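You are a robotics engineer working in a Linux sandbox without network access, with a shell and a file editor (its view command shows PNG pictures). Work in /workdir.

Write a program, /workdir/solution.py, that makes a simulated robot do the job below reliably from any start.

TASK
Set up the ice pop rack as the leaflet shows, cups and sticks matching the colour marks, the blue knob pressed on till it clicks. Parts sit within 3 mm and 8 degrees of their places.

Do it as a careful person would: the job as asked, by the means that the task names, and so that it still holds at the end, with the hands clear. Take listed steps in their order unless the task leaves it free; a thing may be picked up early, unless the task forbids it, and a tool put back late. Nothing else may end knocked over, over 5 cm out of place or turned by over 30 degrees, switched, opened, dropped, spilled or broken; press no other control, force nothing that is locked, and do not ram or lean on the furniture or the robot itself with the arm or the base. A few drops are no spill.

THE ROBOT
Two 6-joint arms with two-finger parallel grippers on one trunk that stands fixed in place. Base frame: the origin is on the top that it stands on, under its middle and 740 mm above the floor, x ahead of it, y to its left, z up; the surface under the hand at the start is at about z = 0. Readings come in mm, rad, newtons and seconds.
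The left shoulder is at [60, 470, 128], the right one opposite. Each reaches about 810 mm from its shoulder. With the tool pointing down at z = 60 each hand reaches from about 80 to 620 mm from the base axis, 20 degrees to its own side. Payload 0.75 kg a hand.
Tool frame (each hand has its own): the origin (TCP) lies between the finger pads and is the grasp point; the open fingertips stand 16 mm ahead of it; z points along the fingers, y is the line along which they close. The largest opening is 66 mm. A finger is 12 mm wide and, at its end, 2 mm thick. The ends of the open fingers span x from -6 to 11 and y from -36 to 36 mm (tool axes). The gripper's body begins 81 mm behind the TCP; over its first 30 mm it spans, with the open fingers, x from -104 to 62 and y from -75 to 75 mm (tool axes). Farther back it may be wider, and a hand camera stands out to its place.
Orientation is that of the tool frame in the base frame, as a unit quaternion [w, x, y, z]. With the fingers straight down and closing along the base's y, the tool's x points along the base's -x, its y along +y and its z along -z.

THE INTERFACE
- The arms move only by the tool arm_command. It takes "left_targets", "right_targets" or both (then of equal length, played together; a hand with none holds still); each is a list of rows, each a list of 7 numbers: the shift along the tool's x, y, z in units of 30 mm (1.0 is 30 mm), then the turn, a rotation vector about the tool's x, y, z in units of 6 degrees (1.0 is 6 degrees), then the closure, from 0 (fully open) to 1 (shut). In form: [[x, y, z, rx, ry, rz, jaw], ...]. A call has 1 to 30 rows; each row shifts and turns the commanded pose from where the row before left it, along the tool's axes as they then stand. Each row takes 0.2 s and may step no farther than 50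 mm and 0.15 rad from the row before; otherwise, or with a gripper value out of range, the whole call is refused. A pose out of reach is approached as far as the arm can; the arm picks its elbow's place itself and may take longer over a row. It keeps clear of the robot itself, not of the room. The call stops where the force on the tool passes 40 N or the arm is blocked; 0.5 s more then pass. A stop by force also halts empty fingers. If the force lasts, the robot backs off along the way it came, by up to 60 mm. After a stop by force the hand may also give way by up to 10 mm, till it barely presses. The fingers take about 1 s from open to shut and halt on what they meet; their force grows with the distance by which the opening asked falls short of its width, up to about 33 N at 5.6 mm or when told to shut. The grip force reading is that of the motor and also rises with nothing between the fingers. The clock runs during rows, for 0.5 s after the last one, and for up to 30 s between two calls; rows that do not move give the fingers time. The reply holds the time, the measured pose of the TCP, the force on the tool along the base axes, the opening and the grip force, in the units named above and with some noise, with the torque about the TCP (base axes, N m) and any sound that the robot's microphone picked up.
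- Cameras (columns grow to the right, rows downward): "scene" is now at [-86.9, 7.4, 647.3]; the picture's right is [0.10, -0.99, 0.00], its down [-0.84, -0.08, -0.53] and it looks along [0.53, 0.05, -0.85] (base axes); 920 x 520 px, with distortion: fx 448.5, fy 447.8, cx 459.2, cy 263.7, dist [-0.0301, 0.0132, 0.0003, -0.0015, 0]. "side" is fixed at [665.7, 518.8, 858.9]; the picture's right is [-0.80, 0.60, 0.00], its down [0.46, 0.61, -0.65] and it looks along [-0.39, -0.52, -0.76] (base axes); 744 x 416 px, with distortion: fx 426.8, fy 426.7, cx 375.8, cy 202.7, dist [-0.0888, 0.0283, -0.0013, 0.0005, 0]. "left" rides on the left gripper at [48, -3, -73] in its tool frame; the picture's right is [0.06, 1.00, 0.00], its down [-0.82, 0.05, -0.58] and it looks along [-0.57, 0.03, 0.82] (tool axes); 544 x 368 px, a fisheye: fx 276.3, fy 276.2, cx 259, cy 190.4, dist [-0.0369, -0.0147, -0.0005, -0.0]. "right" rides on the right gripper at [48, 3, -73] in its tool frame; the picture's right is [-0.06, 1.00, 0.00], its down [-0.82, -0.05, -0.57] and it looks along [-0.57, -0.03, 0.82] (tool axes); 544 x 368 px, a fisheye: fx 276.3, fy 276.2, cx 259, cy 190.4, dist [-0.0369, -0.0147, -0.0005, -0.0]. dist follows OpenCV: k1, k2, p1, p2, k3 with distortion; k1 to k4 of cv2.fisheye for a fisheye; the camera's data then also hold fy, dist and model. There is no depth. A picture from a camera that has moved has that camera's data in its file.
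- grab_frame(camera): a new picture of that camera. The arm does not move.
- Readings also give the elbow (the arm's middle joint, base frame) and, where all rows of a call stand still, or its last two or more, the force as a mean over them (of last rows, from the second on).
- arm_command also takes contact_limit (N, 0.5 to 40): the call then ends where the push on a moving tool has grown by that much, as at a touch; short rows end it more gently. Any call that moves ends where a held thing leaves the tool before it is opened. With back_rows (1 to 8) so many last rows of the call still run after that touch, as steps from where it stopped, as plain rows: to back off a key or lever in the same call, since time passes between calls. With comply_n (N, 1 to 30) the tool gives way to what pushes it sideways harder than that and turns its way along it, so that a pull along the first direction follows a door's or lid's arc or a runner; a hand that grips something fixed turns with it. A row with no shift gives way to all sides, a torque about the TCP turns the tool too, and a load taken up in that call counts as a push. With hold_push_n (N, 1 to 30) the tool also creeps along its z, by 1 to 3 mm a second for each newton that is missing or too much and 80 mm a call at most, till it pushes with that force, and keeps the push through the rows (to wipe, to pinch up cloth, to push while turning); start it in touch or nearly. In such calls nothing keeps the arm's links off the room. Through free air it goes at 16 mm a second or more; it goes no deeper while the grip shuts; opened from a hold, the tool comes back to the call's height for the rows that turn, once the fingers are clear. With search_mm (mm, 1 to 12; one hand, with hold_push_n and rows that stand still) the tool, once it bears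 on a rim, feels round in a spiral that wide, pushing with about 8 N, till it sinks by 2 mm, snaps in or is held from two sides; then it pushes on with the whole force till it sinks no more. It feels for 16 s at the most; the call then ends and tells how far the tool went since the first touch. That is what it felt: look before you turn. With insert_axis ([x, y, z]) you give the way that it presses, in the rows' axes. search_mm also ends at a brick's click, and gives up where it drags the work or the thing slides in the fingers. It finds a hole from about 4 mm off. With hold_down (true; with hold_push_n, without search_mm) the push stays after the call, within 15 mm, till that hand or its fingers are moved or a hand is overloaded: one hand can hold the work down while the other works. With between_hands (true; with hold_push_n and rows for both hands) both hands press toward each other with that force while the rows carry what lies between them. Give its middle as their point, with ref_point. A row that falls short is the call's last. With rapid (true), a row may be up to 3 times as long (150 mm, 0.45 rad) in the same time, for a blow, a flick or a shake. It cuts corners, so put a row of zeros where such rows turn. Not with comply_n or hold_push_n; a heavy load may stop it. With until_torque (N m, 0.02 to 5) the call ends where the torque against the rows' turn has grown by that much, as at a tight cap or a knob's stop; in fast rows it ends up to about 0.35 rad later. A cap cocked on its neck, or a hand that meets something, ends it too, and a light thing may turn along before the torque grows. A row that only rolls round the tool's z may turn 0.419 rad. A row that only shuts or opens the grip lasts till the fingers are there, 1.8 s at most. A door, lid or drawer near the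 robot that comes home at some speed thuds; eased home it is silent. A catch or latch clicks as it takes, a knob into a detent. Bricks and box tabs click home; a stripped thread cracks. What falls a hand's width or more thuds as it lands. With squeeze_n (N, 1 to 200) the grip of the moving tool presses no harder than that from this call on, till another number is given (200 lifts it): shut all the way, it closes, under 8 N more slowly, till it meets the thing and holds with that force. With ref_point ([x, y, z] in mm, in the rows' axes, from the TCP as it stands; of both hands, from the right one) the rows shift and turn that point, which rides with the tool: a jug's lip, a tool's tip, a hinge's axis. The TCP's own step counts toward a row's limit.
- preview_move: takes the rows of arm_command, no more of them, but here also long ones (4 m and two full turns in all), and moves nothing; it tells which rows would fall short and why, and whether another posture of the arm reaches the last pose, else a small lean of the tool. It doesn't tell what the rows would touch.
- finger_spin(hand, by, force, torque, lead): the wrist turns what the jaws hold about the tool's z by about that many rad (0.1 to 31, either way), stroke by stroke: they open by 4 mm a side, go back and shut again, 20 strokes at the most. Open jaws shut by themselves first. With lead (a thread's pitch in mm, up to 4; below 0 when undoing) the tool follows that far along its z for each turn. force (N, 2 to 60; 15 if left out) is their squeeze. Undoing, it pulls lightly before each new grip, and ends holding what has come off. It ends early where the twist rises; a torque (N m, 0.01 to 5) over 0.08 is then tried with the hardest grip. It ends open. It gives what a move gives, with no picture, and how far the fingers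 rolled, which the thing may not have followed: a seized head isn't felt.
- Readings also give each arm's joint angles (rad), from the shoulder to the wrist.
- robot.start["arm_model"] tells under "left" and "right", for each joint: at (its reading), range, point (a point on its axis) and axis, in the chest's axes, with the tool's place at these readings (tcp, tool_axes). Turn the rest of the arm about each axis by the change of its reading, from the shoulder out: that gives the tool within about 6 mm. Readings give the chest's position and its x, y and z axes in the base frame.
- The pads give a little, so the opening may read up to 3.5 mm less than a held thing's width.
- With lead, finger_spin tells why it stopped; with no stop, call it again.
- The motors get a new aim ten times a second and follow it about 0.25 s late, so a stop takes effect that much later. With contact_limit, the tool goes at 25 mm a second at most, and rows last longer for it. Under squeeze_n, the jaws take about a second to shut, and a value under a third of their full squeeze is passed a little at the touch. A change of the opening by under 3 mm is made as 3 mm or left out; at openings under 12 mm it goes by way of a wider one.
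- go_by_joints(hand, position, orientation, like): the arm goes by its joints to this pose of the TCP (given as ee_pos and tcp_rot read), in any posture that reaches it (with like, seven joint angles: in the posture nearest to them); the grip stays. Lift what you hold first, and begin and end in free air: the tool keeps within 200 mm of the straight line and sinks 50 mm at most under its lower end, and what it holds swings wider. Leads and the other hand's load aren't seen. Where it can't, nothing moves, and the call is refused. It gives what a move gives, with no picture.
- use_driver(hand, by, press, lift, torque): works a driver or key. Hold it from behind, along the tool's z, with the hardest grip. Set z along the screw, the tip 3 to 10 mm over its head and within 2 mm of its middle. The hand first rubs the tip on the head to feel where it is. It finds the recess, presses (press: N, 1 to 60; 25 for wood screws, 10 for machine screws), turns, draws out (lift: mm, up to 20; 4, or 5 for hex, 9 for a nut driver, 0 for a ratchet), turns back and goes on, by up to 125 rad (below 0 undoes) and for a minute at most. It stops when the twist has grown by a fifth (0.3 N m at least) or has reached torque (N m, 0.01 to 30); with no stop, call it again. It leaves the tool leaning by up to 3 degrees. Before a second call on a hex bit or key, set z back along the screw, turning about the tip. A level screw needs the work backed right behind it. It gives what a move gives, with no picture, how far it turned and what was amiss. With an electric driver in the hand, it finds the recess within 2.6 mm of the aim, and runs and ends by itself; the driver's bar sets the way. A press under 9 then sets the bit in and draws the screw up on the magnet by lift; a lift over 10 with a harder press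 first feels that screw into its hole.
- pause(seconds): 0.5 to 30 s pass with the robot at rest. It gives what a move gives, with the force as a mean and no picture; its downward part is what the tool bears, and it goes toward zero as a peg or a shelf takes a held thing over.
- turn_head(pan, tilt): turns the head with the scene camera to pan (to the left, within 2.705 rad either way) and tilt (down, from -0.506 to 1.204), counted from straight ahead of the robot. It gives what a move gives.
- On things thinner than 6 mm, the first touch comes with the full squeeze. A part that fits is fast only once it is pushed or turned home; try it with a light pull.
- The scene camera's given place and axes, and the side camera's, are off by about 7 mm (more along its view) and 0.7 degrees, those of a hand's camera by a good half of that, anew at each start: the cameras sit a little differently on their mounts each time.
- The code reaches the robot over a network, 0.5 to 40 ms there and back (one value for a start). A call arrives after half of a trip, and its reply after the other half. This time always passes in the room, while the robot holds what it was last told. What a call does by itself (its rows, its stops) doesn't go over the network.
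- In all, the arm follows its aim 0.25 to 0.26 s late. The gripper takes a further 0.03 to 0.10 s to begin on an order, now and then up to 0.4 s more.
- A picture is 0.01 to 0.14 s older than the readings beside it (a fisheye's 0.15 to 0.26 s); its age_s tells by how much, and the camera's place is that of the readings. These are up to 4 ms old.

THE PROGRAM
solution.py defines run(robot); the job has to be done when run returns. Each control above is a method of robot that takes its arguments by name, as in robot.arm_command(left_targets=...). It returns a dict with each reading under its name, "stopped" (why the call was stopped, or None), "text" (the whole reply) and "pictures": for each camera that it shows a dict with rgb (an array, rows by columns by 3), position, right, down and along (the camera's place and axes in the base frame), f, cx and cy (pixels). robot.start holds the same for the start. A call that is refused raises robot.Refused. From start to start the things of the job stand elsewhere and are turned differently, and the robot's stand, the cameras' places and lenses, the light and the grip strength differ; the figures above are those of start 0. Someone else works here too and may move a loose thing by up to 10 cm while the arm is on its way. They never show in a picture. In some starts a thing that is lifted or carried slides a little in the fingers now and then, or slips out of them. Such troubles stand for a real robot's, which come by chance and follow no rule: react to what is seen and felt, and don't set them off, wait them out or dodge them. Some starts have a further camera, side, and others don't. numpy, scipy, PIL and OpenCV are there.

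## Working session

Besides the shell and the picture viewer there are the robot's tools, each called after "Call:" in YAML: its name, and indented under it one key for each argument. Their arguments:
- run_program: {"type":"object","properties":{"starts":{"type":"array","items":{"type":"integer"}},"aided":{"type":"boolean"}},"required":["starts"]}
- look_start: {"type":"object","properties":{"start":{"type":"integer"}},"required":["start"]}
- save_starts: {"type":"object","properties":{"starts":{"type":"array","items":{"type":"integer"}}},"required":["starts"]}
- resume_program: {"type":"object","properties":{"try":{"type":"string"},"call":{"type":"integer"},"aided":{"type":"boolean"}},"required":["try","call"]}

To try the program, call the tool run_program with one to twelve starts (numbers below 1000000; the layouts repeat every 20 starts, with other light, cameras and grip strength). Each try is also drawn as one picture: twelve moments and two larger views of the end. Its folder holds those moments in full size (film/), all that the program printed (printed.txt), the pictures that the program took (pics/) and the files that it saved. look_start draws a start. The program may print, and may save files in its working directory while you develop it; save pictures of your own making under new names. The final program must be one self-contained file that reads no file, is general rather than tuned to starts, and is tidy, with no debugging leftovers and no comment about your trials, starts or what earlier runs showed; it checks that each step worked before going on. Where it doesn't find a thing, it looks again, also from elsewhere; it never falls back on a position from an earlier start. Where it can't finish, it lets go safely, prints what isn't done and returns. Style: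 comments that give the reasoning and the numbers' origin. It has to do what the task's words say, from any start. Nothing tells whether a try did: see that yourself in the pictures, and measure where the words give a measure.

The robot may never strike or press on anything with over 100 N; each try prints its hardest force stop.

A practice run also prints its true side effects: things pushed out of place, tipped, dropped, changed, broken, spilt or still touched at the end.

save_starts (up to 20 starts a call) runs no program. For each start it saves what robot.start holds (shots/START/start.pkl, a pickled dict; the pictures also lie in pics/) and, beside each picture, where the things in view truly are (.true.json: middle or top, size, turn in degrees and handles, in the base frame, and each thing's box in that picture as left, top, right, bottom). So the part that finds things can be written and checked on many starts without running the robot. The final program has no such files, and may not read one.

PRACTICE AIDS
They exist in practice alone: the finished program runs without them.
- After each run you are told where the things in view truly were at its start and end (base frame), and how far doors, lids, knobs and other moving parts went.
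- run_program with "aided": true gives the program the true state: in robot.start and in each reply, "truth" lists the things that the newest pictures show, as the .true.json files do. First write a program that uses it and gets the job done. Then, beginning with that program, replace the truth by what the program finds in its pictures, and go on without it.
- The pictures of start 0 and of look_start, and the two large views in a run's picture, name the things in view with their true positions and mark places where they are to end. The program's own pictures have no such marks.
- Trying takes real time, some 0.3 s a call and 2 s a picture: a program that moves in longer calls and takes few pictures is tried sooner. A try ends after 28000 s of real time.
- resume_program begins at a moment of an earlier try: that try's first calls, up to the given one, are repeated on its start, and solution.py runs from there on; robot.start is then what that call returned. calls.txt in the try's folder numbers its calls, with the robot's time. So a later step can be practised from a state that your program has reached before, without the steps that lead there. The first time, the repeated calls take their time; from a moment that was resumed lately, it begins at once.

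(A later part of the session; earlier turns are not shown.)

```bash
cd /workdir; cat src/80_job.py
```

```text
# ---------------------------------------------------------------- the job

Seat = collections.namedtuple("Seat", "kind colour y z")   # where a part's top ends up, in the rack's frame


def fitted_mount(nominal, shots):
    """A hand camera's pose in the tool's frame, from the fingers' outlines in a list of (picture, opening)."""
    def sights(d):
        return [Sight(view, blade, inv(nominal @ nudge(d)) @ pose((0, side * opening / 2, 0)), [], "dark")
                for view, opening in shots for side, blade in FINGER_BLADES.items()]

    # The task's 4 mm and 0.4 degrees are only the usual error; the search goes to three times that.
    return nominal @ nudge(search_and_fit(sights, [3.5, 3.5, 6, 0.004, 0.004, 0.004], 20000, 16).x)


def camera_error(view, rack, spread):
    """The fit of a nudge to a picture's camera that brings the rack's edges to where they show."""
    return search_and_fit(lambda d: [sight(view, RACK.shape, rack, view.covers, camera=view.T @ nudge(d))],
                          spread, 12000, 10)


class Job:
    def __init__(self, robot):
        self.robot, self.world = robot, World()
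        self.arms = [Arm(robot, hand) for hand in SIDES]
        self.head_error = np.eye(4)
        self.handled, self.trail = None, None   # the part last gone for, and where it last was

    # ---- looking and getting about

    def look(self, arm=None):
        """A picture from an arm's camera, or from the head's."""
        camera = arm.hand if arm else "scene"
        covers = self.rest_of_robot(arm)
        if arm:
            covers.append((fingers(round(arm.opening), 1.0), arm.tool))
        view = View(self.robot.grab_frame(camera=camera)["pictures"][camera], covers)
        view.T = arm.tool @ arm.mount if arm else view.T @ self.head_error
        return view

    def rest_of_robot(self, arm):
        return [(STAND, np.eye(4))] + [body for other in self.arms if other is not arm for body in other.bodies()]

    def obstacles(self, arm):
        return self.world.bodies() + self.rest_of_robot(arm)

    def travel(self, arm, goal, opening=None):
        """Take an arm to these joint angles, with the other one parked. Gives whether it got there."""
        if goal is not PARKED:
            for other in self.arms:
                if other is not arm:
                    self.park(other)
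        for _ in range(3):
            path = way_between(arm, goal, max(opening or 0, arm.opening), self.obstacles(arm))
            if path is None:
                note("no way")  #D
                return False
            if opening is not None:
                arm.jaw = 1 - opening / WIDEST
            if arm.follow(path):
                return True
        return False

    def park(self, arm):
        if np.abs(arm.q - PARKED).max() > 0.15 and not self.travel(arm, PARKED):
            raise Unfinished(f"the {arm.hand} arm finds no free way back")

    def can_stand(self, arm, tool, room):
        q = joints_for(arm.hand, tool)
        bodies = arm_bodies(arm.hand, q, WIDEST)
        return (leeway(q) > 0.1 and lowest(bodies[:3]) > 110 and self.world.is_indoors(tool)
                and arm_clearance(bodies, self.obstacles(arm), room + 1) > room)

    # ---- getting to know the table and the robot

    def find_fixtures(self):
        """Find the rack and the leaflet, turning the head where they don't show."""
        world = self.world
        for head in (None, (0.0, 1.0), (0.4, 0.95), (-0.4, 0.95), (0.0, 0.75)):
            if head:
                self.robot.turn_head(pan=head[0], tilt=head[1])
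            view = self.look()
            world.find_table(view)
            if world.find_rack(view) and world.find_leaflet(view):
                return view
        raise Unfinished("the rack or its leaflet is not to be seen")

    def shoot_rack(self, arm):
        """Pictures of the rack from three sides, with the angles read and the opening, which differs in each."""
        side, shots = SIDES[arm.hand], []
        for at, camera_side, lean, opening in (((0, 150, 125), 90, 10, 66), ((-90, 90, 125), 170, 5, 50),
                                               ((0, 70, 120), 90, 35, 34)):
            wanted = self.world.rack.T @ tool_pose(np.multiply(at, (1, side, 1)), side * camera_side * DEG, lean * DEG)
            inward = unit((shoulder(arm.hand) - wanted[:3, 3]) * (1, 1, 0))
            tools = (shifted(wanted, by * inward) for by in range(0, 240, 20))
            tool = next((T for T in tools if self.can_stand(arm, T, 30)), None)
            if tool is not None and self.travel(arm, joints_for(arm.hand, tool), opening):
                shots.append((self.look(arm), arm.angles, arm.opening))
        return shots

    def calibrate(self, scene):
        """The readings are off by some degrees in each joint, and each camera sits a little off its mount.
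        The fingers show how a hand's camera sits, and the rack, seen from three sides by each, shows the rest."""
        world, sightings = self.world, []
        guess = np.r_[world.rack.T[:2, 3], heading(world.rack.T[:, 0])]

        def errors(x):
            """In standard deviations, for the rack's x, y and heading and the twelve joints' offsets."""
            rack, offsets = pose((x[0], x[1], DECK), rot_z(x[2])), dict(zip(self.arms, x[3:].reshape(2, 6)))
            found = [miss(tool_at(arm.hand, angles + offsets[arm]) @ arm.mount, rack @ inv(seen), (0, 0, 100))
                     / np.repeat([0.8, 0.005], 3) for arm, angles, seen in sightings]
            return np.r_[(x[:3] - guess) / (12, 12, 0.015), x[3:] / np.tile(np.repeat([0.012, 0.04], 3), 2), *found]

        for arm in self.arms:
            shots = self.shoot_rack(arm)
            arm.mount = fitted_mount(arm.mount, [(view, opening) for view, _, opening in shots])
            for view, angles, opening in shots:
                tool = tool_at(arm.hand, angles + arm.offsets)
                view.T, view.covers = tool @ arm.mount, [(fingers(round(opening), 1.0), tool)]
                known = any(a is arm for a, _, _ in sightings)
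                found = camera_error(view, world.rack.T, np.repeat([4, 0.015] if known else [9, 0.04], 3))
                note("rack", found.x * [1, 1, 1, 57, 57, 57], found.shares[0])  #D
                show("cal", [sight(view, RACK.shape, world.rack.T, view.covers, camera=view.T @ nudge(found.x))])  #D
                if found.shares[0] > 0.55:
                    sightings.append((arm, angles, inv(view.T @ nudge(found.x)) @ world.rack.T))
                    x = least_squares(errors, np.r_[guess, np.zeros(12)], loss="soft_l1", f_scale=2).x
                    world.rack.T = pose((x[0], x[1], DECK), rot_z(x[2]))
                    self.arms[0].offsets, self.arms[1].offsets = x[3:].reshape(2, 6)
            if not any(a is arm for a, _, _ in sightings):
                raise Unfinished(f"the {arm.hand} hand's camera doesn't make out the rack")
        note("offsets", x[:2], x[2:] / DEG, "\n", errors(x)[15:].reshape(-1, 6))  #D
        self.head_error = nudge(camera_error(scene, world.rack.T, [5, 5, 9, 0.008, 0.008, 0.008]).x)
        note("head", as_nudge(self.head_error) * [1, 1, 1, 57, 57, 57])  #D
        scene = View(scene.picture, scene.covers)
        scene.T = scene.T @ self.head_error
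        world.find_table(scene)
        world.find_leaflet(scene)
        return scene

    def survey(self):
        for arm in self.arms:
            self.park(arm)
        view = self.look()
        self.world.update(view)
        show_world("survey", self.world, view)  #D
        return view

    def unseen(self, view, points):
        """Which points a picture doesn't show."""
        own = apply(inv(view.T), points)
        reach = 380 if view.fisheye else np.inf   # from farther, a stick's handle is under 9 pixels wide in a fisheye
        hidden = ~view.shows(view.lens(own), 15) | (own[:, 2] < 20) | (norm(own, axis=1) > reach)
        for shape, T in view.covers + self.world.bodies():
            back = inv(T)
            hidden[~hidden] = shape.hides(apply(back, view.T[:3, 3]), apply(back, points[~hidden]))
        return hidden

    def hunt(self, wanted):
        """Look for missing things with the head, then with the hands: where one was lost or the head can't see."""
        world, view = self.world, self.survey()
        if all(t.T is not None for t in wanted):
            return
        grid = np.array(list(itertools.product(range(-40, 720, 22), range(-700, 701, 22), [8.0])))
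        grid = grid[(world.inside_table(grid) > 30) & (STAND.distance(grid) > 10)]
        for shape, T in world.bodies():
            grid = grid[shape.distance(apply(inv(T), grid)) > 6]
        behind, aside = apply(inv(world.leaflet.T), grid)[:, :2].T
        grid = grid[behind < np.where(np.abs(aside) < 210, 0, 150)]
        worth = 0.05 + self.unseen(view, grid)
        if self.handled in wanted:
            worth *= 1 + 8 * np.exp(-(norm(grid[:, :2] - self.trail[:2], axis=1) / 150) ** 2)
        lens, rng = self.look(self.arms[0]), np.random.default_rng(len(grid))
        for _ in range(14):
            options = []
            for target in rng.choice(grid, 150, p=worth / worth.sum()):
                arm = self.arms[rng.integers(2)]
                tool = tool_pose((0, 0, 0), rng.uniform(-np.pi, np.pi), rng.uniform(-35, 25) * DEG)
                # The clearest part of a hand's picture lies 15 degrees off the fingers' way, beside their tips.
                sightline = tool[:3, :3] @ (-0.26, 0, 0.97)
                tool[:3, 3] = target - rng.uniform(220, 280) * sightline - tool[:3, :3] @ arm.mount[:3, 3]
                if self.can_stand(arm, tool, 25):
                    lens.T, lens.covers = tool @ arm.mount, [(fingers(WIDEST), tool)]
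                    options.append((worth @ self.unseen(lens, grid), arm, tool))
            _, arm, tool = min(options, key=lambda o: o[0], default=(0, None, None))
            if arm and self.travel(arm, joints_for(arm.hand, tool), WIDEST):
                view = self.look(arm)
                world.update(view, 400)
                show_world("hunt", world, view)  #D
                if all(t.T is not None for t in wanted):
                    return
                worth[~self.unseen(view, grid)] *= 0.15

    # ---- taking and putting

    def take(self, thing, carry):
        """Look at a part from close by, and lift it. Gives False, with empty hands, where it is not as planned."""
        world, arm, grasp = self.world, carry.arm, carry.grasp
        planned = carry.tool @ inv(grasp.tool)
        view = self.look(arm)
        world.seek(view, thing)
        show_world("hover", world, view, thing)  #D
        for back, slack in ((22, 20), (0, 6)):
            if thing.T is None:
                break
            T = thing.kind.nearest(thing.T, planned)
            tool, (far, turn) = T @ grasp.tool, gap(T, planned)
            settled = thing.kind.nearest(world.settled(thing), T)
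            room = room_for(arm, settled @ grasp.tool, grasp.opening, world.bodies([thing]))
            note("seen off by", as_nudge(inv(planned) @ T) * [1, 1, 1, 57, 57, 57])  #D
            if far > slack or turn > 20 * DEG or room < -2:
                break
            planned = T
            if back:
                if not arm.glide(backed_off(tool, back)):
                    break
                view = self.look(arm)
                world.recheck(view, thing)
                show_world("near", world, view, thing)  #D
                continue
            if arm.close_in(tool):
                arm.set_jaws(0)
                note("width", arm.opening, miss(arm.tool, tool, PAD) * [1, 1, 1, 57, 57, 57])  #D
                # The pads give, so the opening reads about 1.2 mm less than the width.
                if abs(arm.opening + 1.2 - grasp.width) < 3:
                    # Shutting centres the part between the fingers and squares it to them.
                    d = as_nudge(inv(arm.tool) @ tool) * (1, 0, 1, 0, 1, 0)
                    rise = Place(world, thing, T).rise
                    arm.load, arm.grip, arm.width = thing, nudge(d) @ inv(grasp.tool), arm.opening
                    thing.T, thing.held, thing.home = None, True, None
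                    # A stick that is jammed aslant in a slot comes out along its own length.
                    way = T[:3, 2] / T[2, 2] if thing.kind is STICK and leans(T) else UP
                    arm.glide(shifted(arm.tool, (rise + 4) * way), 10)
                    return True
                arm.set_jaws(grasp.opening)
        if gap(arm.tool, backed_off(carry.tool, STANDOFF))[0] > 15:
            arm.glide(backed_off(arm.tool, 40))
        return False

    def see_grip(self, arm, view):
        """Measure how the part sits in the fingers; it may have slid or swung."""
        thing, about = arm.load, apply(inv(arm.grip), PAD)
        holders = [t for t in (self.world.rack, self.world.guide) if t.T is not None]
        covers = view.covers[-1:] + [(t.kind.shape, t.T) for t in holders]

        def sights(d):
            return [sight(view, thing.kind.shape, arm.tool @ varied(arm.grip, d, about), covers, thing.colour)]

        # The knob is too short and round to show a small swing.
        swing = 0.004 if thing.kind is KNOB else 0.03
        near = fit(sights, [2.5, 1, 2.5, 0.025, swing, 0.025], (10, 5, 3))
        wide = search_and_fit(sights, [5, 1, 6, 0.025, 8 * swing, 0.025], 1500, 2)
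        found = wide if wide.shares[0] > near.shares[0] + 0.1 else near
        note("grip", found.x * [1, 1, 1, 57, 57, 57], near.shares[0], wide.shares[0])  #D
        if found.shares[0] > 0.3:
            arm.grip = varied(arm.grip, found.x, about)
        view.covers.append((thing.kind.hull, arm.tool @ arm.grip))

    def see_holder(self, arm, view, holder, seat):
        """Where a hand's picture puts a seat of the rack or the guide, or None. What is left of the arm's error
        cancels that way, since the held part is measured in the same picture."""
        shape = GUIDE_HOLES if holder.kind is GUIDE else holder.kind.shape
        covers, about = self.world.covers(view, [holder]), apply(inv(holder.T), seat[:3, 3])
        T = shifted(holder.T, arm.drift)
        found = fit(lambda d: [sight(view, shape, varied(T, d, about), covers)],
                    [2.5, 2.5, 1.5, 0.012, 0.012, 0.012], (8, 4, 3))
        note("holder", (found.x + np.r_[arm.drift, 0, 0, 0]) * [1, 1, 1, 57, 57, 57], found.shares[0], np.diag(found.spread)[:3] ** 0.5)  #D
        self.last = sight(view, shape, varied(T, found.x, about), covers)  #D
        if found.shares[0] < 0.35 or np.diag(found.spread)[:2].max() > 1:
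            return None
        seen = varied(shifted(seat, arm.drift), found.x, (0, 0, 0))
        arm.drift = arm.drift + 0.3 * found.x[:3]
        return seen

    def insert(self, arm, place, nominal):
        """Line the held part up over its seat by sight, and feel it down. Gives whether it went in."""
        kind = arm.load.kind
< truncated lines 277-320 >
... 6, place.others)
            if room < -1 or not arm.glide(hover(), 10):
                return False
            for _ in range(3):
                arm.trim(hover(), apply(arm.grip, foot), entry.tolerance, 6)
                look_again()
                if astray() < 1.5:
                    break
            if arm.dip(height() - max(entry.height - 8, entry.end + 2)):
                note("dipped", apply(inv(seat) @ arm.tool @ arm.grip, foot) - foot, arm.reply[arm.hand + "_contact_force"])  #D
                for goal, stride in ((entry.end + 8, 12), (entry.end, 4)):
                    if height() > goal + 1 and not arm.feel(tool_for(goal), stride):
                        break
                    note("down", apply(inv(seat) @ arm.tool @ arm.grip, foot) - foot, arm.reply[arm.hand + "_contact_force"])  #D
            if height() > entry.enough:
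                note("held back", apply(inv(seat) @ arm.tool @ arm.grip, foot) - foot, arm.reply[arm.hand + "_contact_force"])  #D
                look_again()   # it may be home all the same, if it has slid down in the fingers
            if height() < entry.enough:
                return True
            if height() > entry.height - 8:
                belief *= np.where((np.abs(spots - offset()[:2]) < 0.8 * np.array(entry.play)).all(1), 0.1, 1)
            arm.glide(shifted(arm.tool, (entry.height + 10 - height()) * UP), 10)
        return False

    def set_down(self, arm, T):
        """Put the held part on the table, after a look at the spot. Gives whether it got there."""
        world, view = self.world, self.look(arm)
        self.see_grip(arm, view)
        world.update(view, 260)
        if (clearance([(arm.load.kind.hull, T)], world.bodies([world.battens]), 5) < 5
                or room_for(arm, shifted(T, 3 * UP) @ inv(arm.grip), arm.width + 6, world.bodies()) < 0
                or not arm.glide(shifted(T, 8 * UP) @ inv(arm.grip))):
            return False
        arm.trim(shifted(T, 8 * UP) @ inv(arm.grip), PAD, (5, 5, 3, 0.025, 0.025, 0.1))
        arm.feel(shifted(T, -4 * UP) @ inv(arm.grip), 3, 4)
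        note("set down", (arm.tool @ arm.grip)[2, 3] - T[2, 3])  #D
        return True

    def let_go(self, arm):
        thing, arm.load = arm.load, None
        thing.T, thing.held = arm.tool @ arm.grip, False
        self.trail = thing.middle
        arm.set_jaws(arm.width + 15)
        arm.glide(backed_off(arm.tool, STANDOFF - 10), 8)

    def put(self, arm, place, T):
        """Take the held part to a place and let go of it there. Gives False, still holding it, where that fails."""
        thing, over = arm.load, shifted(T, (place.rise + 8) * UP)
        if not self.travel(arm, joints_for(arm.hand, over @ inv(arm.grip))):
            return False
        arm.clicked = False
        if not (self.insert(arm, place, T) if place.holder else self.set_down(arm, T)):
            return False
        locks = place.holder and thing.kind is KNOB
        if locks:
            arm.press(35)   # short of the robot's stop at 40 N, after which it would back off and pull at the knob
        self.let_go(arm)
        if locks and not arm.clicked:
            # The knob may have slid in the grip; the shut fingertips can't slide past its top.
            start = arm.tool
            tips = pose(T[:3, 3] + 8 * UP - start[:3, :3] @ PAD, start[:3, :3])
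            arm.set_jaws(0)
            arm.glide(shifted(tips, 10 * UP))
            arm.trim(shifted(tips, 10 * UP), PAD, (1.5, 1.5, 3, 0.05, 0.05, 0.05))
            arm.feel(shifted(tips, -4 * UP), 4)
            arm.press(40)
            arm.glide(start)
        return True

    def put_aside(self, arm, origin):
        """Put the held part where its grip allows, so that it can be taken anew."""
        options = [(place.penalty + awkwardness(arm.hand, T @ inv(arm.grip), place.rise), place, T)
                   for place in stopovers(self.world, arm.load, True) + origin for T in place.kind.alike(place.T)]
        roomy = ((place, T) for cost, place, T in sorted(options, key=lambda o: o[0])
                 if cost < np.inf and room_for(arm, T @ inv(arm.grip), arm.width + 15, place.others) > 1)
        if not any(self.put(arm, place, T) for place, T in itertools.islice(roomy, 3)):
            raise Unfinished(f"there is no place to put {arm.load} down")

    def drag(self, thing):
        """Draw a part that no grasp reaches toward open table, with the shut fingertips pressed on its top."""
        world, plan = self.world, best_drag(self.world, self.arms, thing)
        if plan is None:
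            raise Unfinished(f"neither hand gets at {thing}")
        arm, tool, by = plan
        note("===== drag", thing, thing.middle, arm.hand, by, tool[:3, 2])  #D
        self.handled, self.trail = thing, thing.middle
        world.setbacks.append(tool)
        if not self.travel(arm, joints_for(arm.hand, backed_off(tool, STANDOFF)), 0):
            return
        planned, view = thing.T, self.look(arm)
        world.seek(view, thing)
        show_world("hover", world, view, thing)  #D
        if (thing.T is None or norm(thing.middle - self.trail) > 10
                or thing.T[:3, 2] @ planned[:3, 2] < np.cos(15 * DEG)):
            return
        tool = shifted(tool, (top_of(thing.kind, thing.T) - top_of(thing.kind, planned)) * (1, 1, 0))
        if not arm.glide(shifted(tool, 12 * UP)):
            return
        arm.trim(shifted(tool, 12 * UP), PAD, (1.5, 1.5, 4, 0.05, 0.05, 0.05))
        arm.feel(shifted(tool, -5 * UP), 3, 4)
        note("pressed", miss(arm.tool, tool, PAD), arm.reply[arm.hand + "_contact_force"])  #D
        arm.wipe(by, 14)
        note("dragged", miss(arm.tool, shifted(tool, by), PAD), arm.reply[arm.hand + "_contact_force"])  #D
        arm.glide(backed_off(shifted(arm.tool, 15 * UP), 40))
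        thing.T = shifted(thing.T, by)
        view = self.look(arm)
        world.seek(view, thing)
        show_world("hover", world, view, thing)  #D

    def check(self, arm, thing, seat):
        """See whether a part sits in its seat. The seats centre the parts, so one that is off is far off."""
        world, view = self.world, self.look(arm)
        nominal = self.seat_pose(seat)
        thing.T = nominal
        seen = self.see_holder(arm, view, world.guide if seat.kind is GUIDE else self.holder(seat), nominal)
        if seat.kind is GUIDE:
            T, there = seen, nominal
        else:
            there = shifted(nominal, arm.drift) if seen is None else seen
            T, share = world.refine(view, thing.kind, there, thing.colour, [thing])
            show("check", [self.last, sight(view, thing.kind.shape, T, world.covers(view, [thing]), thing.colour)])  #D
            note("share", share)  #D
            T = T if share > 0.4 else None
        if T is not None and (seat.kind is not KNOB or arm.clicked):
            # One picture tells a thing's distance far less well than its direction.
            off, sightline = T[:3, 3] - there[:3, 3], unit(there[:3, 3] - view.T[:3, 3])
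            note("check", thing, off, norm(np.cross(off, sightline)), off @ sightline, gap(there, thing.kind.nearest(T, there))[1] / DEG)  #D
            turn = gap(there, thing.kind.nearest(T, there))[1]
            if norm(np.cross(off, sightline)) < 3 and abs(off @ sightline) < 7 and turn < 12 * DEG:
                thing.home = seat
                return True
        note("CHECK FAILED")  #D
        world.seek(view, thing)
        return False

    def review(self, stick):
        """Look at a seated stick once more: each one that goes in jogs the others, and a slot lets its stick turn
        by 10 degrees. Shutting the fingers on the handle squares it. Gives whether it was found right."""
        world, place = self.world, Place(self.world, stick, stick.T, self.world.guide)
        carry = best_carry(self.arms, place, place)
        if not carry:
            return True
        arm, grasp = carry.arm, carry.grasp
        note("===== review", stick, stick.home.y, arm.hand, grasp.width, round(grasp.lean / DEG), round(float(carry.cost), 1))  #D
        if not self.travel(arm, joints_for(arm.hand, backed_off(carry.tool, STANDOFF)), grasp.opening):
            return False
        view = self.look(arm)
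        T, share = world.refine(view, STICK, shifted(carry.end, arm.drift), stick.colour, [stick])
        show("review", [sight(view, STICK.shape, T, world.covers(view, [stick]), stick.colour)])  #D
        note("turned", as_nudge(inv(carry.end) @ T) * [1, 1, 1, 57, 57, 57], share)  #D
        if share < 0.4 or gap(T, carry.end)[0] > 9:
            note("CHECK FAILED")  #D
            stick.home = None
            world.seek(view, stick)
            return False
        # The task allows 8 degrees, and the picture tells the turn to within 2.
        if gap(T, carry.end)[1] < 5 * DEG:
            return True
        tool = pose(T[:3, 3], carry.end[:3, :3]) @ grasp.tool
        if arm.glide(backed_off(tool, 22)) and arm.close_in(tool):
            arm.set_jaws(0)
            note("SQUARED", arm.opening)  #D
            arm.set_jaws(grasp.opening)
        arm.glide(backed_off(tool, STANDOFF - 10), 8)
        return False

    # ---- the leaflet's steps

    def seat_pose(self, seat):
        if seat.kind in (KNOB, STICK):
            return self.world.guide.T @ pose((0, seat.y, seat.z - 20))
        return self.world.rack.T @ pose((0, seat.y, seat.z))

    def holder(self, seat):
        return self.world.guide if seat.kind in (KNOB, STICK) else self.world.rack

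    def seats(self):
        """In the leaflet's order: left cups, right cups, guide, knob, left sticks, right sticks."""
        marks = list(zip(self.world.marks, SLOTS))
        return ([Seat(CUP, colour, y, 12) for colour, y in marks]
                + [Seat(GUIDE, "pale", 0, 20), Seat(KNOB, "blue", 0, 46)]
                + [Seat(STICK, colour, y, 48) for colour, y in marks])

    def open_seats(self):
        return [seat for seat in self.seats() if all(t.home != seat for t in self.world.loose)]

    def work_on(self, seat):
        """Carry a part one stage toward a seat."""
        world = self.world
        things = [t for t in world.loose if (t.kind, t.colour) == seat[:2] and not t.home]
        if missing := [t for t in things if t.T is None]:
            self.hunt(missing)
        # Of two like parts, one that is on its way goes first, else the one farther to the seat's side.
        known = sorted((t for t in things if t.T is not None),
                       key=lambda t: (t is not self.handled, -t.middle[1] * seat.y))
        for thing in known:
            goal = Place(world, thing, self.seat_pose(seat), self.holder(seat))
            if route := best_route(world, self.arms, thing, goal):
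                break
        else:
            if not known:
                raise Unfinished(f"{things[0]} is not to be found")
            return self.drag(known[0])
        note("=====", thing, thing.middle, seat.y, [(c.arm.hand, c.grasp.width, round(c.grasp.lean / DEG), round(float(c.cost), 1)) for c in route])  #D
        self.handled, self.trail = thing, thing.middle
        carry, arm = route[0], route[0].arm
        if not self.travel(arm, joints_for(arm.hand, backed_off(carry.tool, STANDOFF)), carry.grasp.opening):
            world.setbacks.append(carry.tool)
            self.survey()
            return
        if gap(thing.T, self.seat_pose(seat))[0] < 12 and self.check(arm, thing, seat):
            return
        origin = [Place(world, thing, carry.tool @ inv(carry.grasp.tool))] * (thing.kind is GUIDE)
        with self.minding_slips(arm):
            if not self.take(thing, carry):
                world.setbacks.append(carry.tool)
            elif not self.put(arm, carry.place, carry.end):
                world.setbacks.append(carry.end @ carry.grasp.tool)
                self.put_aside(arm, origin)
            elif len(route) == 1:
                self.check(arm, thing, seat)

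    @contextlib.contextmanager
    def minding_slips(self, arm):
        try:
            yield
        except Slipped:
            note("SLIPPED", arm.reply["text"].split("time_s")[0], arm.tool[:3, 3])  #D
            arm.load.held, arm.load = False, None
            self.trail = arm.tool[:3, 3]
            arm.glide(shifted(arm.tool, 30 * UP))
            self.survey()

    def get_ready(self):
        if dev_resume(self): return  #D
        for arm in self.arms:
            self.park(arm)
        scene = self.find_fixtures()
        self.world.update(scene)
        scene = self.calibrate(scene)
        for thing in self.world.loose:
            thing.T = None
        self.world.update(scene)
        show_world("survey", self.world, scene)  #D

    def fill_seats(self):
        tries = collections.Counter()
        while seats := self.open_seats():
            dev_dump(self)  #D
            if not tries[seats[0]]:
                self.world.setbacks = []
            tries[seats[0]] += 1
            if tries[seats[0]] > 16:
                raise Unfinished(f"16 tries did not get the {seats[0].kind.name} into its place")
            self.work_on(seats[0])
            # At the end of each step the head sees, with the hands out of the way, that all its parts are still there.
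            if all(seat.kind is not seats[0].kind for seat in self.open_seats()):
                self.survey()

    def work(self):
        self.get_ready()
        for _ in range(5):
            self.fill_seats()
            sticks = sorted((t for t in self.world.pops if t.kind is STICK), key=lambda t: t.home.y)
            right = [self.review(stick) for stick in sticks]
            self.survey()
            if all(right) and not self.open_seats():
                return
        raise Unfinished("the sticks were not all seen to stand square in their slots")

    def withdraw(self):
        """Put down whatever is held, at the worst on what lies under it, and get the hands clear."""
        for arm in sorted(self.arms, key=lambda a: a.load is None):
            with contextlib.suppress(Unfinished, self.robot.Refused), self.minding_slips(arm):
                if arm.load:
                    self.put_aside(arm, [])
            with contextlib.suppress(Unfinished, self.robot.Refused), self.minding_slips(arm):
                if arm.load:
                    arm.feel(shifted(arm.tool, -lowest(arm.bodies()) * UP), 6, 4)
                    self.let_go(arm)
                self.park(arm)


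def run(robot):
    robot = dev_begin(robot)  #D
    job = Job(robot)
    try:
        job.work()
        print("The rack is set up.")
    except Exception as trouble:   # whatever it is, nothing may be left hanging in a hand
        note("FAILED", _tb.format_exc())  #D
        job.withdraw()
        left = [str(t) for t in job.world.pops + [job.world.guide, job.world.knob] if not t.home]
        print(f"Not finished: {trouble}. Not in place: {', '.join(left) or 'nothing else'}.")
    finally:  #D
        dev_end(job)  #D
```

```bash
cd /workdir; cat src/60_arm.py; sed -n 55,135p runs/026_start103/notes.txt
```

```text
# ---------------------------------------------------------------- moving a soft arm

ROW_UNITS = np.repeat([30, 6 * DEG], 3)             # of arm_command
STIFFNESS = np.array([60, 200, 500, 40, 150, 10])   # of the joints in N m a radian: measured force over lag


class Slipped(Exception):
    """The part has left the fingers."""


def jacobian(hand, q, point):
    """Shift of a point of the tool and turn of the tool, in the base axes, for a radian at each joint."""
    T = tool_at(hand, q)
    return np.column_stack([miss(T, tool_at(hand, q + d), point) / 1e-5 for d in 1e-5 * np.eye(6)])


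def miss(T, goal, point):
    return np.r_[apply(goal, point) - apply(T, point), Rotation.from_matrix(goal[:3, :3] @ T[:3, :3].T).as_rotvec()]


class Lag:
    """How far each joint's aim has to lead the joint, which friction and the arm's weight hold back.

    The lead is weights . (1, load, way, way * |load|), with way = +-1 as the joint turns. Friction is never quite
    the same, so a Kalman filter learns the weights. It begins with typical differences of aim and reading, in mrad."""
    WEIGHTS = [(0, 0, 2, 0), (8, -22, 5, 12), (3, -8, 7, 0), (0, 0, 4, 0), (0, 0, 5, 0), (0, 0, 3.5, 0)]
    SPREADS = [(3, 1, 1, 1), (12, 25, 3, 4), (8, 20, 3, 3), (3, 20, 2, 3), (4, 30, 2, 5), (3, 1, 2, 1)]
    SCATTER = np.array([1.0, 1.5, 2.0, 3.0, 3.0, 3.0]) / 1000   # of where a joint comes to rest

    def __init__(self, hand):
        self.hand = hand
        self.weights = np.array(self.WEIGHTS) / 1000
        self.spread = np.array([np.diag(np.square(s)) for s in np.array(self.SPREADS) / 1000])

    def terms(self, q, way):
        load = -jacobian(self.hand, q, (0, 0, -100))[2] / 500
        return np.c_[np.ones(6), load, way, way * np.abs(load)]

    def lead(self, q, way):
        return (self.weights * self.terms(q, way)).sum(1)

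    def learn(self, q, way, lead):
        for j, terms in enumerate(self.terms(q, way)):
            if way[j]:
                self.spread[j] += np.diag([0.7, 0, 0.4, 0]) ** 2 * self.SCATTER[j] ** 2
                gain = self.spread[j] @ terms / (terms @ self.spread[j] @ terms + self.SCATTER[j] ** 2)
                self.weights[j] += gain * np.clip(lead[j] - self.weights[j] @ terms, -0.03, 0.03)
                self.spread[j] -= np.outer(gain, terms @ self.spread[j])


class Arm:
    """One arm. `angles` are as read, `q` and `tool` as they truly are, and `aim` is what the motors were told."""

    def __init__(self, robot, hand):
        self.robot, self.hand = robot, hand
        self.offsets, self.mount, self.lag = np.zeros(6), camera_mount(hand), Lag(hand)
        self.jaw = 0.0
        self.load = self.grip = None   # the thing in the fingers, and its pose in the tool's frame
        self.width = 0.0               # the opening with which it was taken
        self.drift = np.zeros(3)       # how far off its place this hand's camera has lately seen the rack
        self.clicked = False
        self.read(robot.start)
        self.aim, self.adrift = self.angles, True

    def read(self, reply):
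        self.reply = reply
        self.angles, self.opening = joints_read(self.hand, reply), reply[self.hand + "_width"]
        self.lift = reply[self.hand + "_contact_force"][2]
        self.clicked |= any(word in str(reply.get("heard")) for word in ("snap", "click"))

    @property
    def q(self):
        return self.angles + self.offsets

    @property
    def tool(self):
        return tool_at(self.hand, self.q)

    def bodies(self, q=None, opening=None):
        q = self.q if q is None else q
        own = arm_bodies(self.hand, q, self.opening if opening is None else opening)
        return own + ([(self.load.kind.hull, own[0][1] @ self.grip)] if self.load else [])

    def send(self, aims, **options):
        """Give the motors these aims, a row for each, or more where one would be too long.
        Gives whether the rows ran to their end."""
        chain = [self.aim]
        for aim in aims:
            far, turn = gap(tool_at(self.hand, chain[-1]), tool_at(self.hand, aim))
            chain += list(np.linspace(chain[-1], aim, 2 + int(max(far / 45, turn / 0.135)))[1:])
        poses = [tool_at(self.hand, aim) for aim in chain]
        rows = [[*(as_nudge(inv(a) @ b) / ROW_UNITS).tolist(), self.jaw] for a, b in zip(poses, poses[1:])]
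        for first in range(0, len(rows), 30):
            self.read(self.robot.arm_command(**{self.hand + "_targets": rows[first:first + 30]}, **options))
            stopped = self.reply["stopped"] or "out of reach" in self.reply["text"]
            self.aim = chain[min(first + 30, len(rows))]
            if stopped:
                note("stop", stopped)  #D
                self.aim, self.adrift = self.angles, True
            if self.load and self.opening < self.width - 6:
                raise Slipped
            if stopped:
                return False
        return True

    def anchor(self):
        """Rows are steps from the last aim, which a stop leaves unsure; this gives the arm an outright one."""
        if self.adrift:
            T = tool_at(self.hand, self.aim)
            turn = np.roll(Rotation.from_matrix(T[:3, :3]).as_quat(), 1)
            with contextlib.suppress(self.robot.Refused):
                self.read(self.robot.go_by_joints(hand=self.hand, position=T[:3, 3].tolist(), orientation=turn.tolist(),
                                                  like=list(self.reply[self.hand + "_joint angles"])))
                self.adrift = False

    def aim_for(self, q, way, held):
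        """The aim that takes each joint to q going that way. One with no way keeps its aim, and friction holds it."""
        return np.where(way != 0, q - self.offsets + self.lag.lead(q, way), held)

    def follow(self, path):
        """Take the joints through a list of true angles."""
        self.anchor()
        path = np.vstack([self.q, path])
        ways = np.sign(np.diff(path, axis=0)) * (np.abs(path - path[0]).max(0) > Lag.SCATTER / 3)
        aims = [self.aim]
        for q, way in zip(path, [ways[0], *ways]):
            aims.append(self.aim_for(q, way, aims[-1]))
        done = self.send(aims[1:] + aims[-1:])
        if done:
            self.lag.learn(self.q, ways[-1], self.aim - self.angles)
        return done

    def glide(self, T, stride=15.0):
        """Move the tool straight to T, by `stride` mm a row, unless a joint would meet its end or whip round."""
        far, turn = gap(self.tool, T)
        shares = np.linspace(0, 1, 2 + int(max(far / stride, turn / 0.06)))[1:]
        path = [joints_for(self.hand, between(self.tool, T, s)) for s in shares]
        smooth = min(map(leeway, path)) > -0.04 and np.abs(np.diff([self.q, *path], axis=0)).max() < 0.35
        return smooth and self.follow(path)

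    def feel(self, T, stride, push=7.0):
        """Move the tool straight to T, `stride` mm a call, or till it is held back. Gives whether it got there."""
        start, far = self.tool, gap(self.tool, T)[0]
        way = unit(T[:3, 3] - start[:3, 3])

        def track(s):
            return joints_for(self.hand, shifted(between(start, T, min(s / far, 1)), max(s - far, 0) * way))

        return self.grope(track, way, far, stride, push)

    def dip(self, by):
        """Like feel, but by the shoulder alone, and with the first 9 mm in one go. Friction keeps the other joints
        where they are, so the tool strays by half a mm, not by three; and its arc is nearly upright, since the work
        lies about as high as the shoulder."""
        start = self.q
        return self.grope(lambda s: swung(self.hand, start, -s), -UP, by, 4, 7, along=5)

    def grope(self, track, way, far, stride, push, along=0.0):
        """Follow track(mm) -> angles till the tool has gone `far` along `way`, bears `push` N more, trails or strays.
        The robot's own stop at a touch is of no use here: each joint that turns round changes the force read by
        up to 25 N. Only its upward part stays steady on the way down, at 4 to 10 N."""
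        self.anchor()
        start, q, got, calm = self.tool[:3, 3], self.q, 0.0, 10.0
        # A joint that is to stay is aimed at the middle of its friction's band, where it is safest from jolts.
        held = self.angles + self.lag.lead(q, np.zeros(6))
        while got < far - 0.5:
            along += np.clip(far - got, 1, stride)
            goal = track(along)
            ways = np.sign(goal - q) * (np.abs(goal - q) > Lag.SCATTER / 5)
            if not self.send([self.aim_for(q + share * (goal - q), ways, held) for share in (0.3, 0.7, 1)]):
                return False
            q, held = np.where(ways != 0, goal, q), self.aim
            got, calm = (self.tool[:3, 3] - start) @ way, min(calm, max(self.lift, 4))
            note("feel", along, got, far, self.tool[:3, 3] - start, self.reply[self.hand + "_contact_force"])  #D
            if along > got + 9 or self.lift > calm + push or norm(self.tool[:3, 3] - start - got * way) > 15:
                break
        return got >= far - 0.5

    def trim(self, T, point, tolerance, tries=4):
        """Bring a point of the tool and the tool's turn to T, within tolerances along and about the base axes.
        Each joint that moves adds its own scatter, so only those move that are worth it."""
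        for _ in range(tries):
            error = miss(self.tool, T, point) / tolerance
            if np.abs(error).max() < 1:
                return True
            J = jacobian(self.hand, self.q, point) / np.array(tolerance)[:, None]
            options = []
            for used in itertools.product((0, 1), repeat=6):
                step = np.linalg.lstsq(J * used, error, rcond=None)[0] * used
                options.append((norm(J @ step - error) ** 2 + norm(J * used * Lag.SCATTER) ** 2 / 2, step))
            step = min(options, key=lambda o: o[0])[1]
            if not step.any() or leeway(self.q + step) < -0.04 or not self.follow([self.q + step]):
                break
        return np.abs(miss(self.tool, T, point) / tolerance).max() < 1

    def close_in(self, T):
        """Bring the open fingers from about 20 mm back to a grasp at T. Gives whether they got there."""
        self.trim(backed_off(T, 20), PAD, (1.5, 1.5, 4, 0.03, 0.03, 0.03))
        if gap(self.tool, backed_off(T, 20))[0] < 8:
            self.feel(T, 7)
        note("at grasp", miss(self.tool, T, PAD) * [1, 1, 1, 57, 57, 57])  #D
        return norm(miss(self.tool, T, PAD)[:3]) < 5 and self.trim(T, PAD, (2.5, 2.5, 1.5, 0.05, 0.05, 0.05))

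    def bend(self, q):
        """How far the aims have to lead for the fingertips to push down by a newton. Each joint is a spring of its own,
        so an aim that is merely lower would push outward nearly as hard as down."""
        return -jacobian(self.hand, q, PAD)[2] / 1000 / STIFFNESS

    def wipe(self, by, force):
        """Move the fingertips sideways while they push down."""
        path = [joints_for(self.hand, shifted(self.tool, s * by)) for s in np.linspace(0, 1, 2 + int(norm(by) / 6))]
        ways = np.sign(np.gradient(path, axis=0))
        self.send([self.aim_for(q, way, self.aim) + force * self.bend(q) for q, way in zip(path, ways)])

    def press(self, limit):
        """Push straight down till something clicks or the force read passes `limit`, and ease off again."""
        aim, bend = self.aim, self.bend(self.q)
        for force in range(8, 70, 4):
            if self.clicked or self.lift > limit:
                break
            if not self.send([aim + force * bend]):
                return
            note("press", force, self.tool[:3, 3], self.reply[self.hand + "_contact_force"], self.reply[self.hand + "_torque"], (self.aim - self.angles) * 1000)  #D
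        self.send([aim])

    def set_jaws(self, opening):
        self.jaw = float(1 - min(opening, WIDEST) / WIDEST)
        self.send([self.aim])


[72 880s] twisted 108 [ -0.5    1.16   0.15  -0.05   0.   -12.85] 23.80
[76 888s] survey lost []
[76 888s] ===== review the red stick -108 right 24 10 0.20
[78 894s] turned [-0.66  0.34  0.83  0.27 -0.04 -0.27] 0.86
[78 894s] ===== review the green stick -70 right 24 20 0.60
[80 896s] turned [0.3  0.86 0.99 0.17 0.18 8.96] 0.87
[82 898s] feel 7.00 7.07 23.52 [ 0.35  2.31 -6.7 ] [2.4, 1.9, 5.6]
[83 900s] feel 14.00 13.79 23.52 [  0.2    4.33 -13.11] [0.3, -0.9, 4.3]
[84 901s] feel 21.00 20.26 23.52 [ -0.67   7.04 -19.01] [1.2, 1.4, 5.2]
[85 902s] feel 24.26 25.03 23.52 [ -0.54   7.35 -23.92] [-1.0, -2.7, 4.6]
[85 902s] at grasp [-0.16 -0.35  1.48 -0.03  0.12  0.1 ]
[86 903s] SQUARED 24.10
[88 906s] ===== review the yellow stick -32 left 24 20 0.60
[91 915s] turned [ 0.95 -1.52 -0.11  0.04 -0.2  -9.6 ] 0.79
[94 919s] feel 7.00 6.27 21.01 [ 0.21 -1.32 -6.2 ] [3.4, -2.5, 5.9]
[95 920s] feel 14.00 13.23 21.01 [  0.01  -2.94 -12.99] [4.4, -3.2, 5.9]
[96 921s] feel 21.00 20.06 21.01 [ -1.28  -5.75 -19.18] [3.5, -3.6, 6.1]
[97 922s] feel 22.00 22.05 21.01 [ -1.77  -5.66 -21.28] [0.1, 0.1, 4.9]
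[97 922s] at grasp [ 0.47 -1.    1.38 -0.28 -0.03 -0.36]
[98 924s] SQUARED 23.40
[100 927s] ===== review the green stick 32 left 24 10 0.20
[102 929s] turned [ 1.05 -0.07  0.84  0.29 -0.17  2.97] 0.84
[102 929s] ===== review the yellow stick 70 left 24 10 0.20
[104 930s] turned [ 0.91 -0.96  0.72  0.09 -0.16 -0.33] 0.69
[104 930s] ===== review the red stick 108 left 24 10 0.20
[106 932s] turned [ 0.34 -0.42  0.68  0.13 -0.   -7.51] 0.92
[108 935s] feel 7.00 7.67 22.95 [-0.89 -1.02 -7.6 ] [1.5, -0.6, 5.5]
[109 936s] feel 14.00 13.61 22.95 [ -1.28  -2.73 -13.3 ] [2.2, -2.6, 6.9]
[110 937s] feel 21.00 20.67 22.95 [ -1.27  -4.25 -20.19] [2.5, -1.5, 5.5]
[111 938s] feel 23.29 23.11 22.95 [ -1.16  -4.26 -22.69] [3.2, -2.3, 6.2]
[111 938s] at grasp [ 0.44 -0.44  0.23 -0.04 -0.05  0.08]
[112 940s] SQUARED 22.70
[116 947s] survey lost []
[116 947s] ===== review the red stick -108 right 24 10 0.20
[118 952s] turned [-0.69 -0.57  0.8   0.05  0.03 -0.64] 0.90
[118 952s] ===== review the green stick -70 right 24 20 0.60
[120 954s] turned [-0.14 -0.11  1.12  0.17  0.14  8.35] 0.88
[122 957s] feel 7.00 6.68 22.66 [-0.26  2.21 -6.3 ] [2.0, 2.0, 5.1]
[123 958s] feel 14.00 14.20 22.66 [ -0.1    4.73 -13.4 ] [2.1, 1.0, 4.6]
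[124 959s] feel 21.00 21.13 22.66 [ -0.56   6.15 -20.2 ] [2.2, 1.7, 5.6]
[125 961s] feel 22.53 23.39 22.66 [ -1.45   6.95 -22.31] [-0.8, -2.7, 4.3]
[125 961s] at grasp [ 1.01 -0.09  0.71  0.22  0.08 -0.16]
[126 962s] SQUARED 23.40
[128 965s] ===== review the yellow stick -32 left 24 20 0.60
[131 974s] turned [ 0.2  -0.77  0.36 -0.07 -0.12 -5.85] 0.78
[133 977s] feel 7.00 5.71 20.83 [-0.6  -1.82 -5.4 ] [3.7, -3.5, 7.1]
[134 978s] feel 14.00 13.47 20.83 [  0.01  -3.64 -12.99] [1.6, -1.0, 4.9]
[135 979s] feel 21.00 20.18 20.83 [ -0.29  -6.55 -19.08] [2.5, -3.9, 5.2]
[136 980s] feel 22.00 21.22 20.83 [ -0.28  -6.56 -20.18] [3.7, -4.2, 6.5]
[136 980s] at grasp [-0.1  -0.09  0.44 -0.05 -0.22  0.  ]
[137 981s] SQUARED 23.40
[139 984s] ===== review the green stick 32 left 24 10 0.20
[141 986s] turned [-0.    0.04  0.65  0.19 -0.14  2.82] 0.86
[141 986s] ===== review the yellow stick 70 left 24 10 0.20
[143 988s] turned [-0.03 -0.5   0.72  0.09 -0.17 -0.44] 0.70
[143 988s] ===== review the red stick 108 left 24 10 0.20
[145 990s] turned [-1.19  0.65  0.25  0.2   0.07  0.36] 0.90
[147 994s] survey lost []
[147 994s] ===== review the red stick -108 right 24 10 0.20
[149 1000s] turned [-0.52 -0.38  0.5   0.15 -0.08 -0.53] 0.89
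[149 1000s] ===== review the green stick -70 right 24 20 0.60
[151 1002s] turned [ 1.05 -0.51  0.89  0.2  -0.04  5.9 ] 0.88
[153 1004s] feel 7.00 6.82 22.98 [ 0.35  1.52 -6.7 ] [1.4, 1.3, 5.3]
[154 1006s] feel 14.00 13.56 22.98 [  0.29   3.04 -13.3 ] [1.3, 1.2, 6.6]
[155 1007s] feel 21.00 20.97 22.98 [ -0.76   5.95 -20.11] [2.2, 1.6, 5.6]
[156 1008s] feel 23.01 23.25 22.98 [ -0.75   6.55 -22.32] [0.5, -0.8, 4.4]
[156 1008s] at grasp [ 0.15  0.87  0.57  0.14 -0.02 -0.02]
[157 1009s] SQUARED 23.40
[159 1012s] ===== review the yellow stick -32 left 24 20 0.60
[162 1021s] turned [-0.26 -0.74  0.13  0.01 -0.05 -5.65] 0.79
[164 1024s] feel 7.00 6.66 23.09 [-0.39 -2.52 -6.19] [3.7, -4.0, 6.0]
[165 1025s] feel 14.00 14.17 23.09 [  0.41  -4.64 -13.38] [3.1, -1.6, 5.1]
[166 1026s] feel 21.00 20.04 23.09 [  0.02  -6.45 -18.98] [3.3, -2.9, 6.4]
[167 1027s] feel 24.05 24.48 23.09 [  0.42  -7.26 -23.38] [1.5, -1.2, 5.4]
[167 1027s] at grasp [ 0.06  0.13  1.41 -0.12 -0.01 -0.2 ]
[168 1028s] SQUARED 23.40
[170 1031s] ===== review the green stick 32 left 24 10 0.20
[172 1033s] turned [-0.38  0.17  0.6   0.2  -0.15  3.48] 0.84
[172 1033s] ===== review the yellow stick 70 left 24 10 0.20
[174 1035s] turned [-0.07 -0.35  0.02  0.1  -0.16  0.  ] 0.74
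[174 1035s] ===== review the red stick 108 left 24 10 0.20
```

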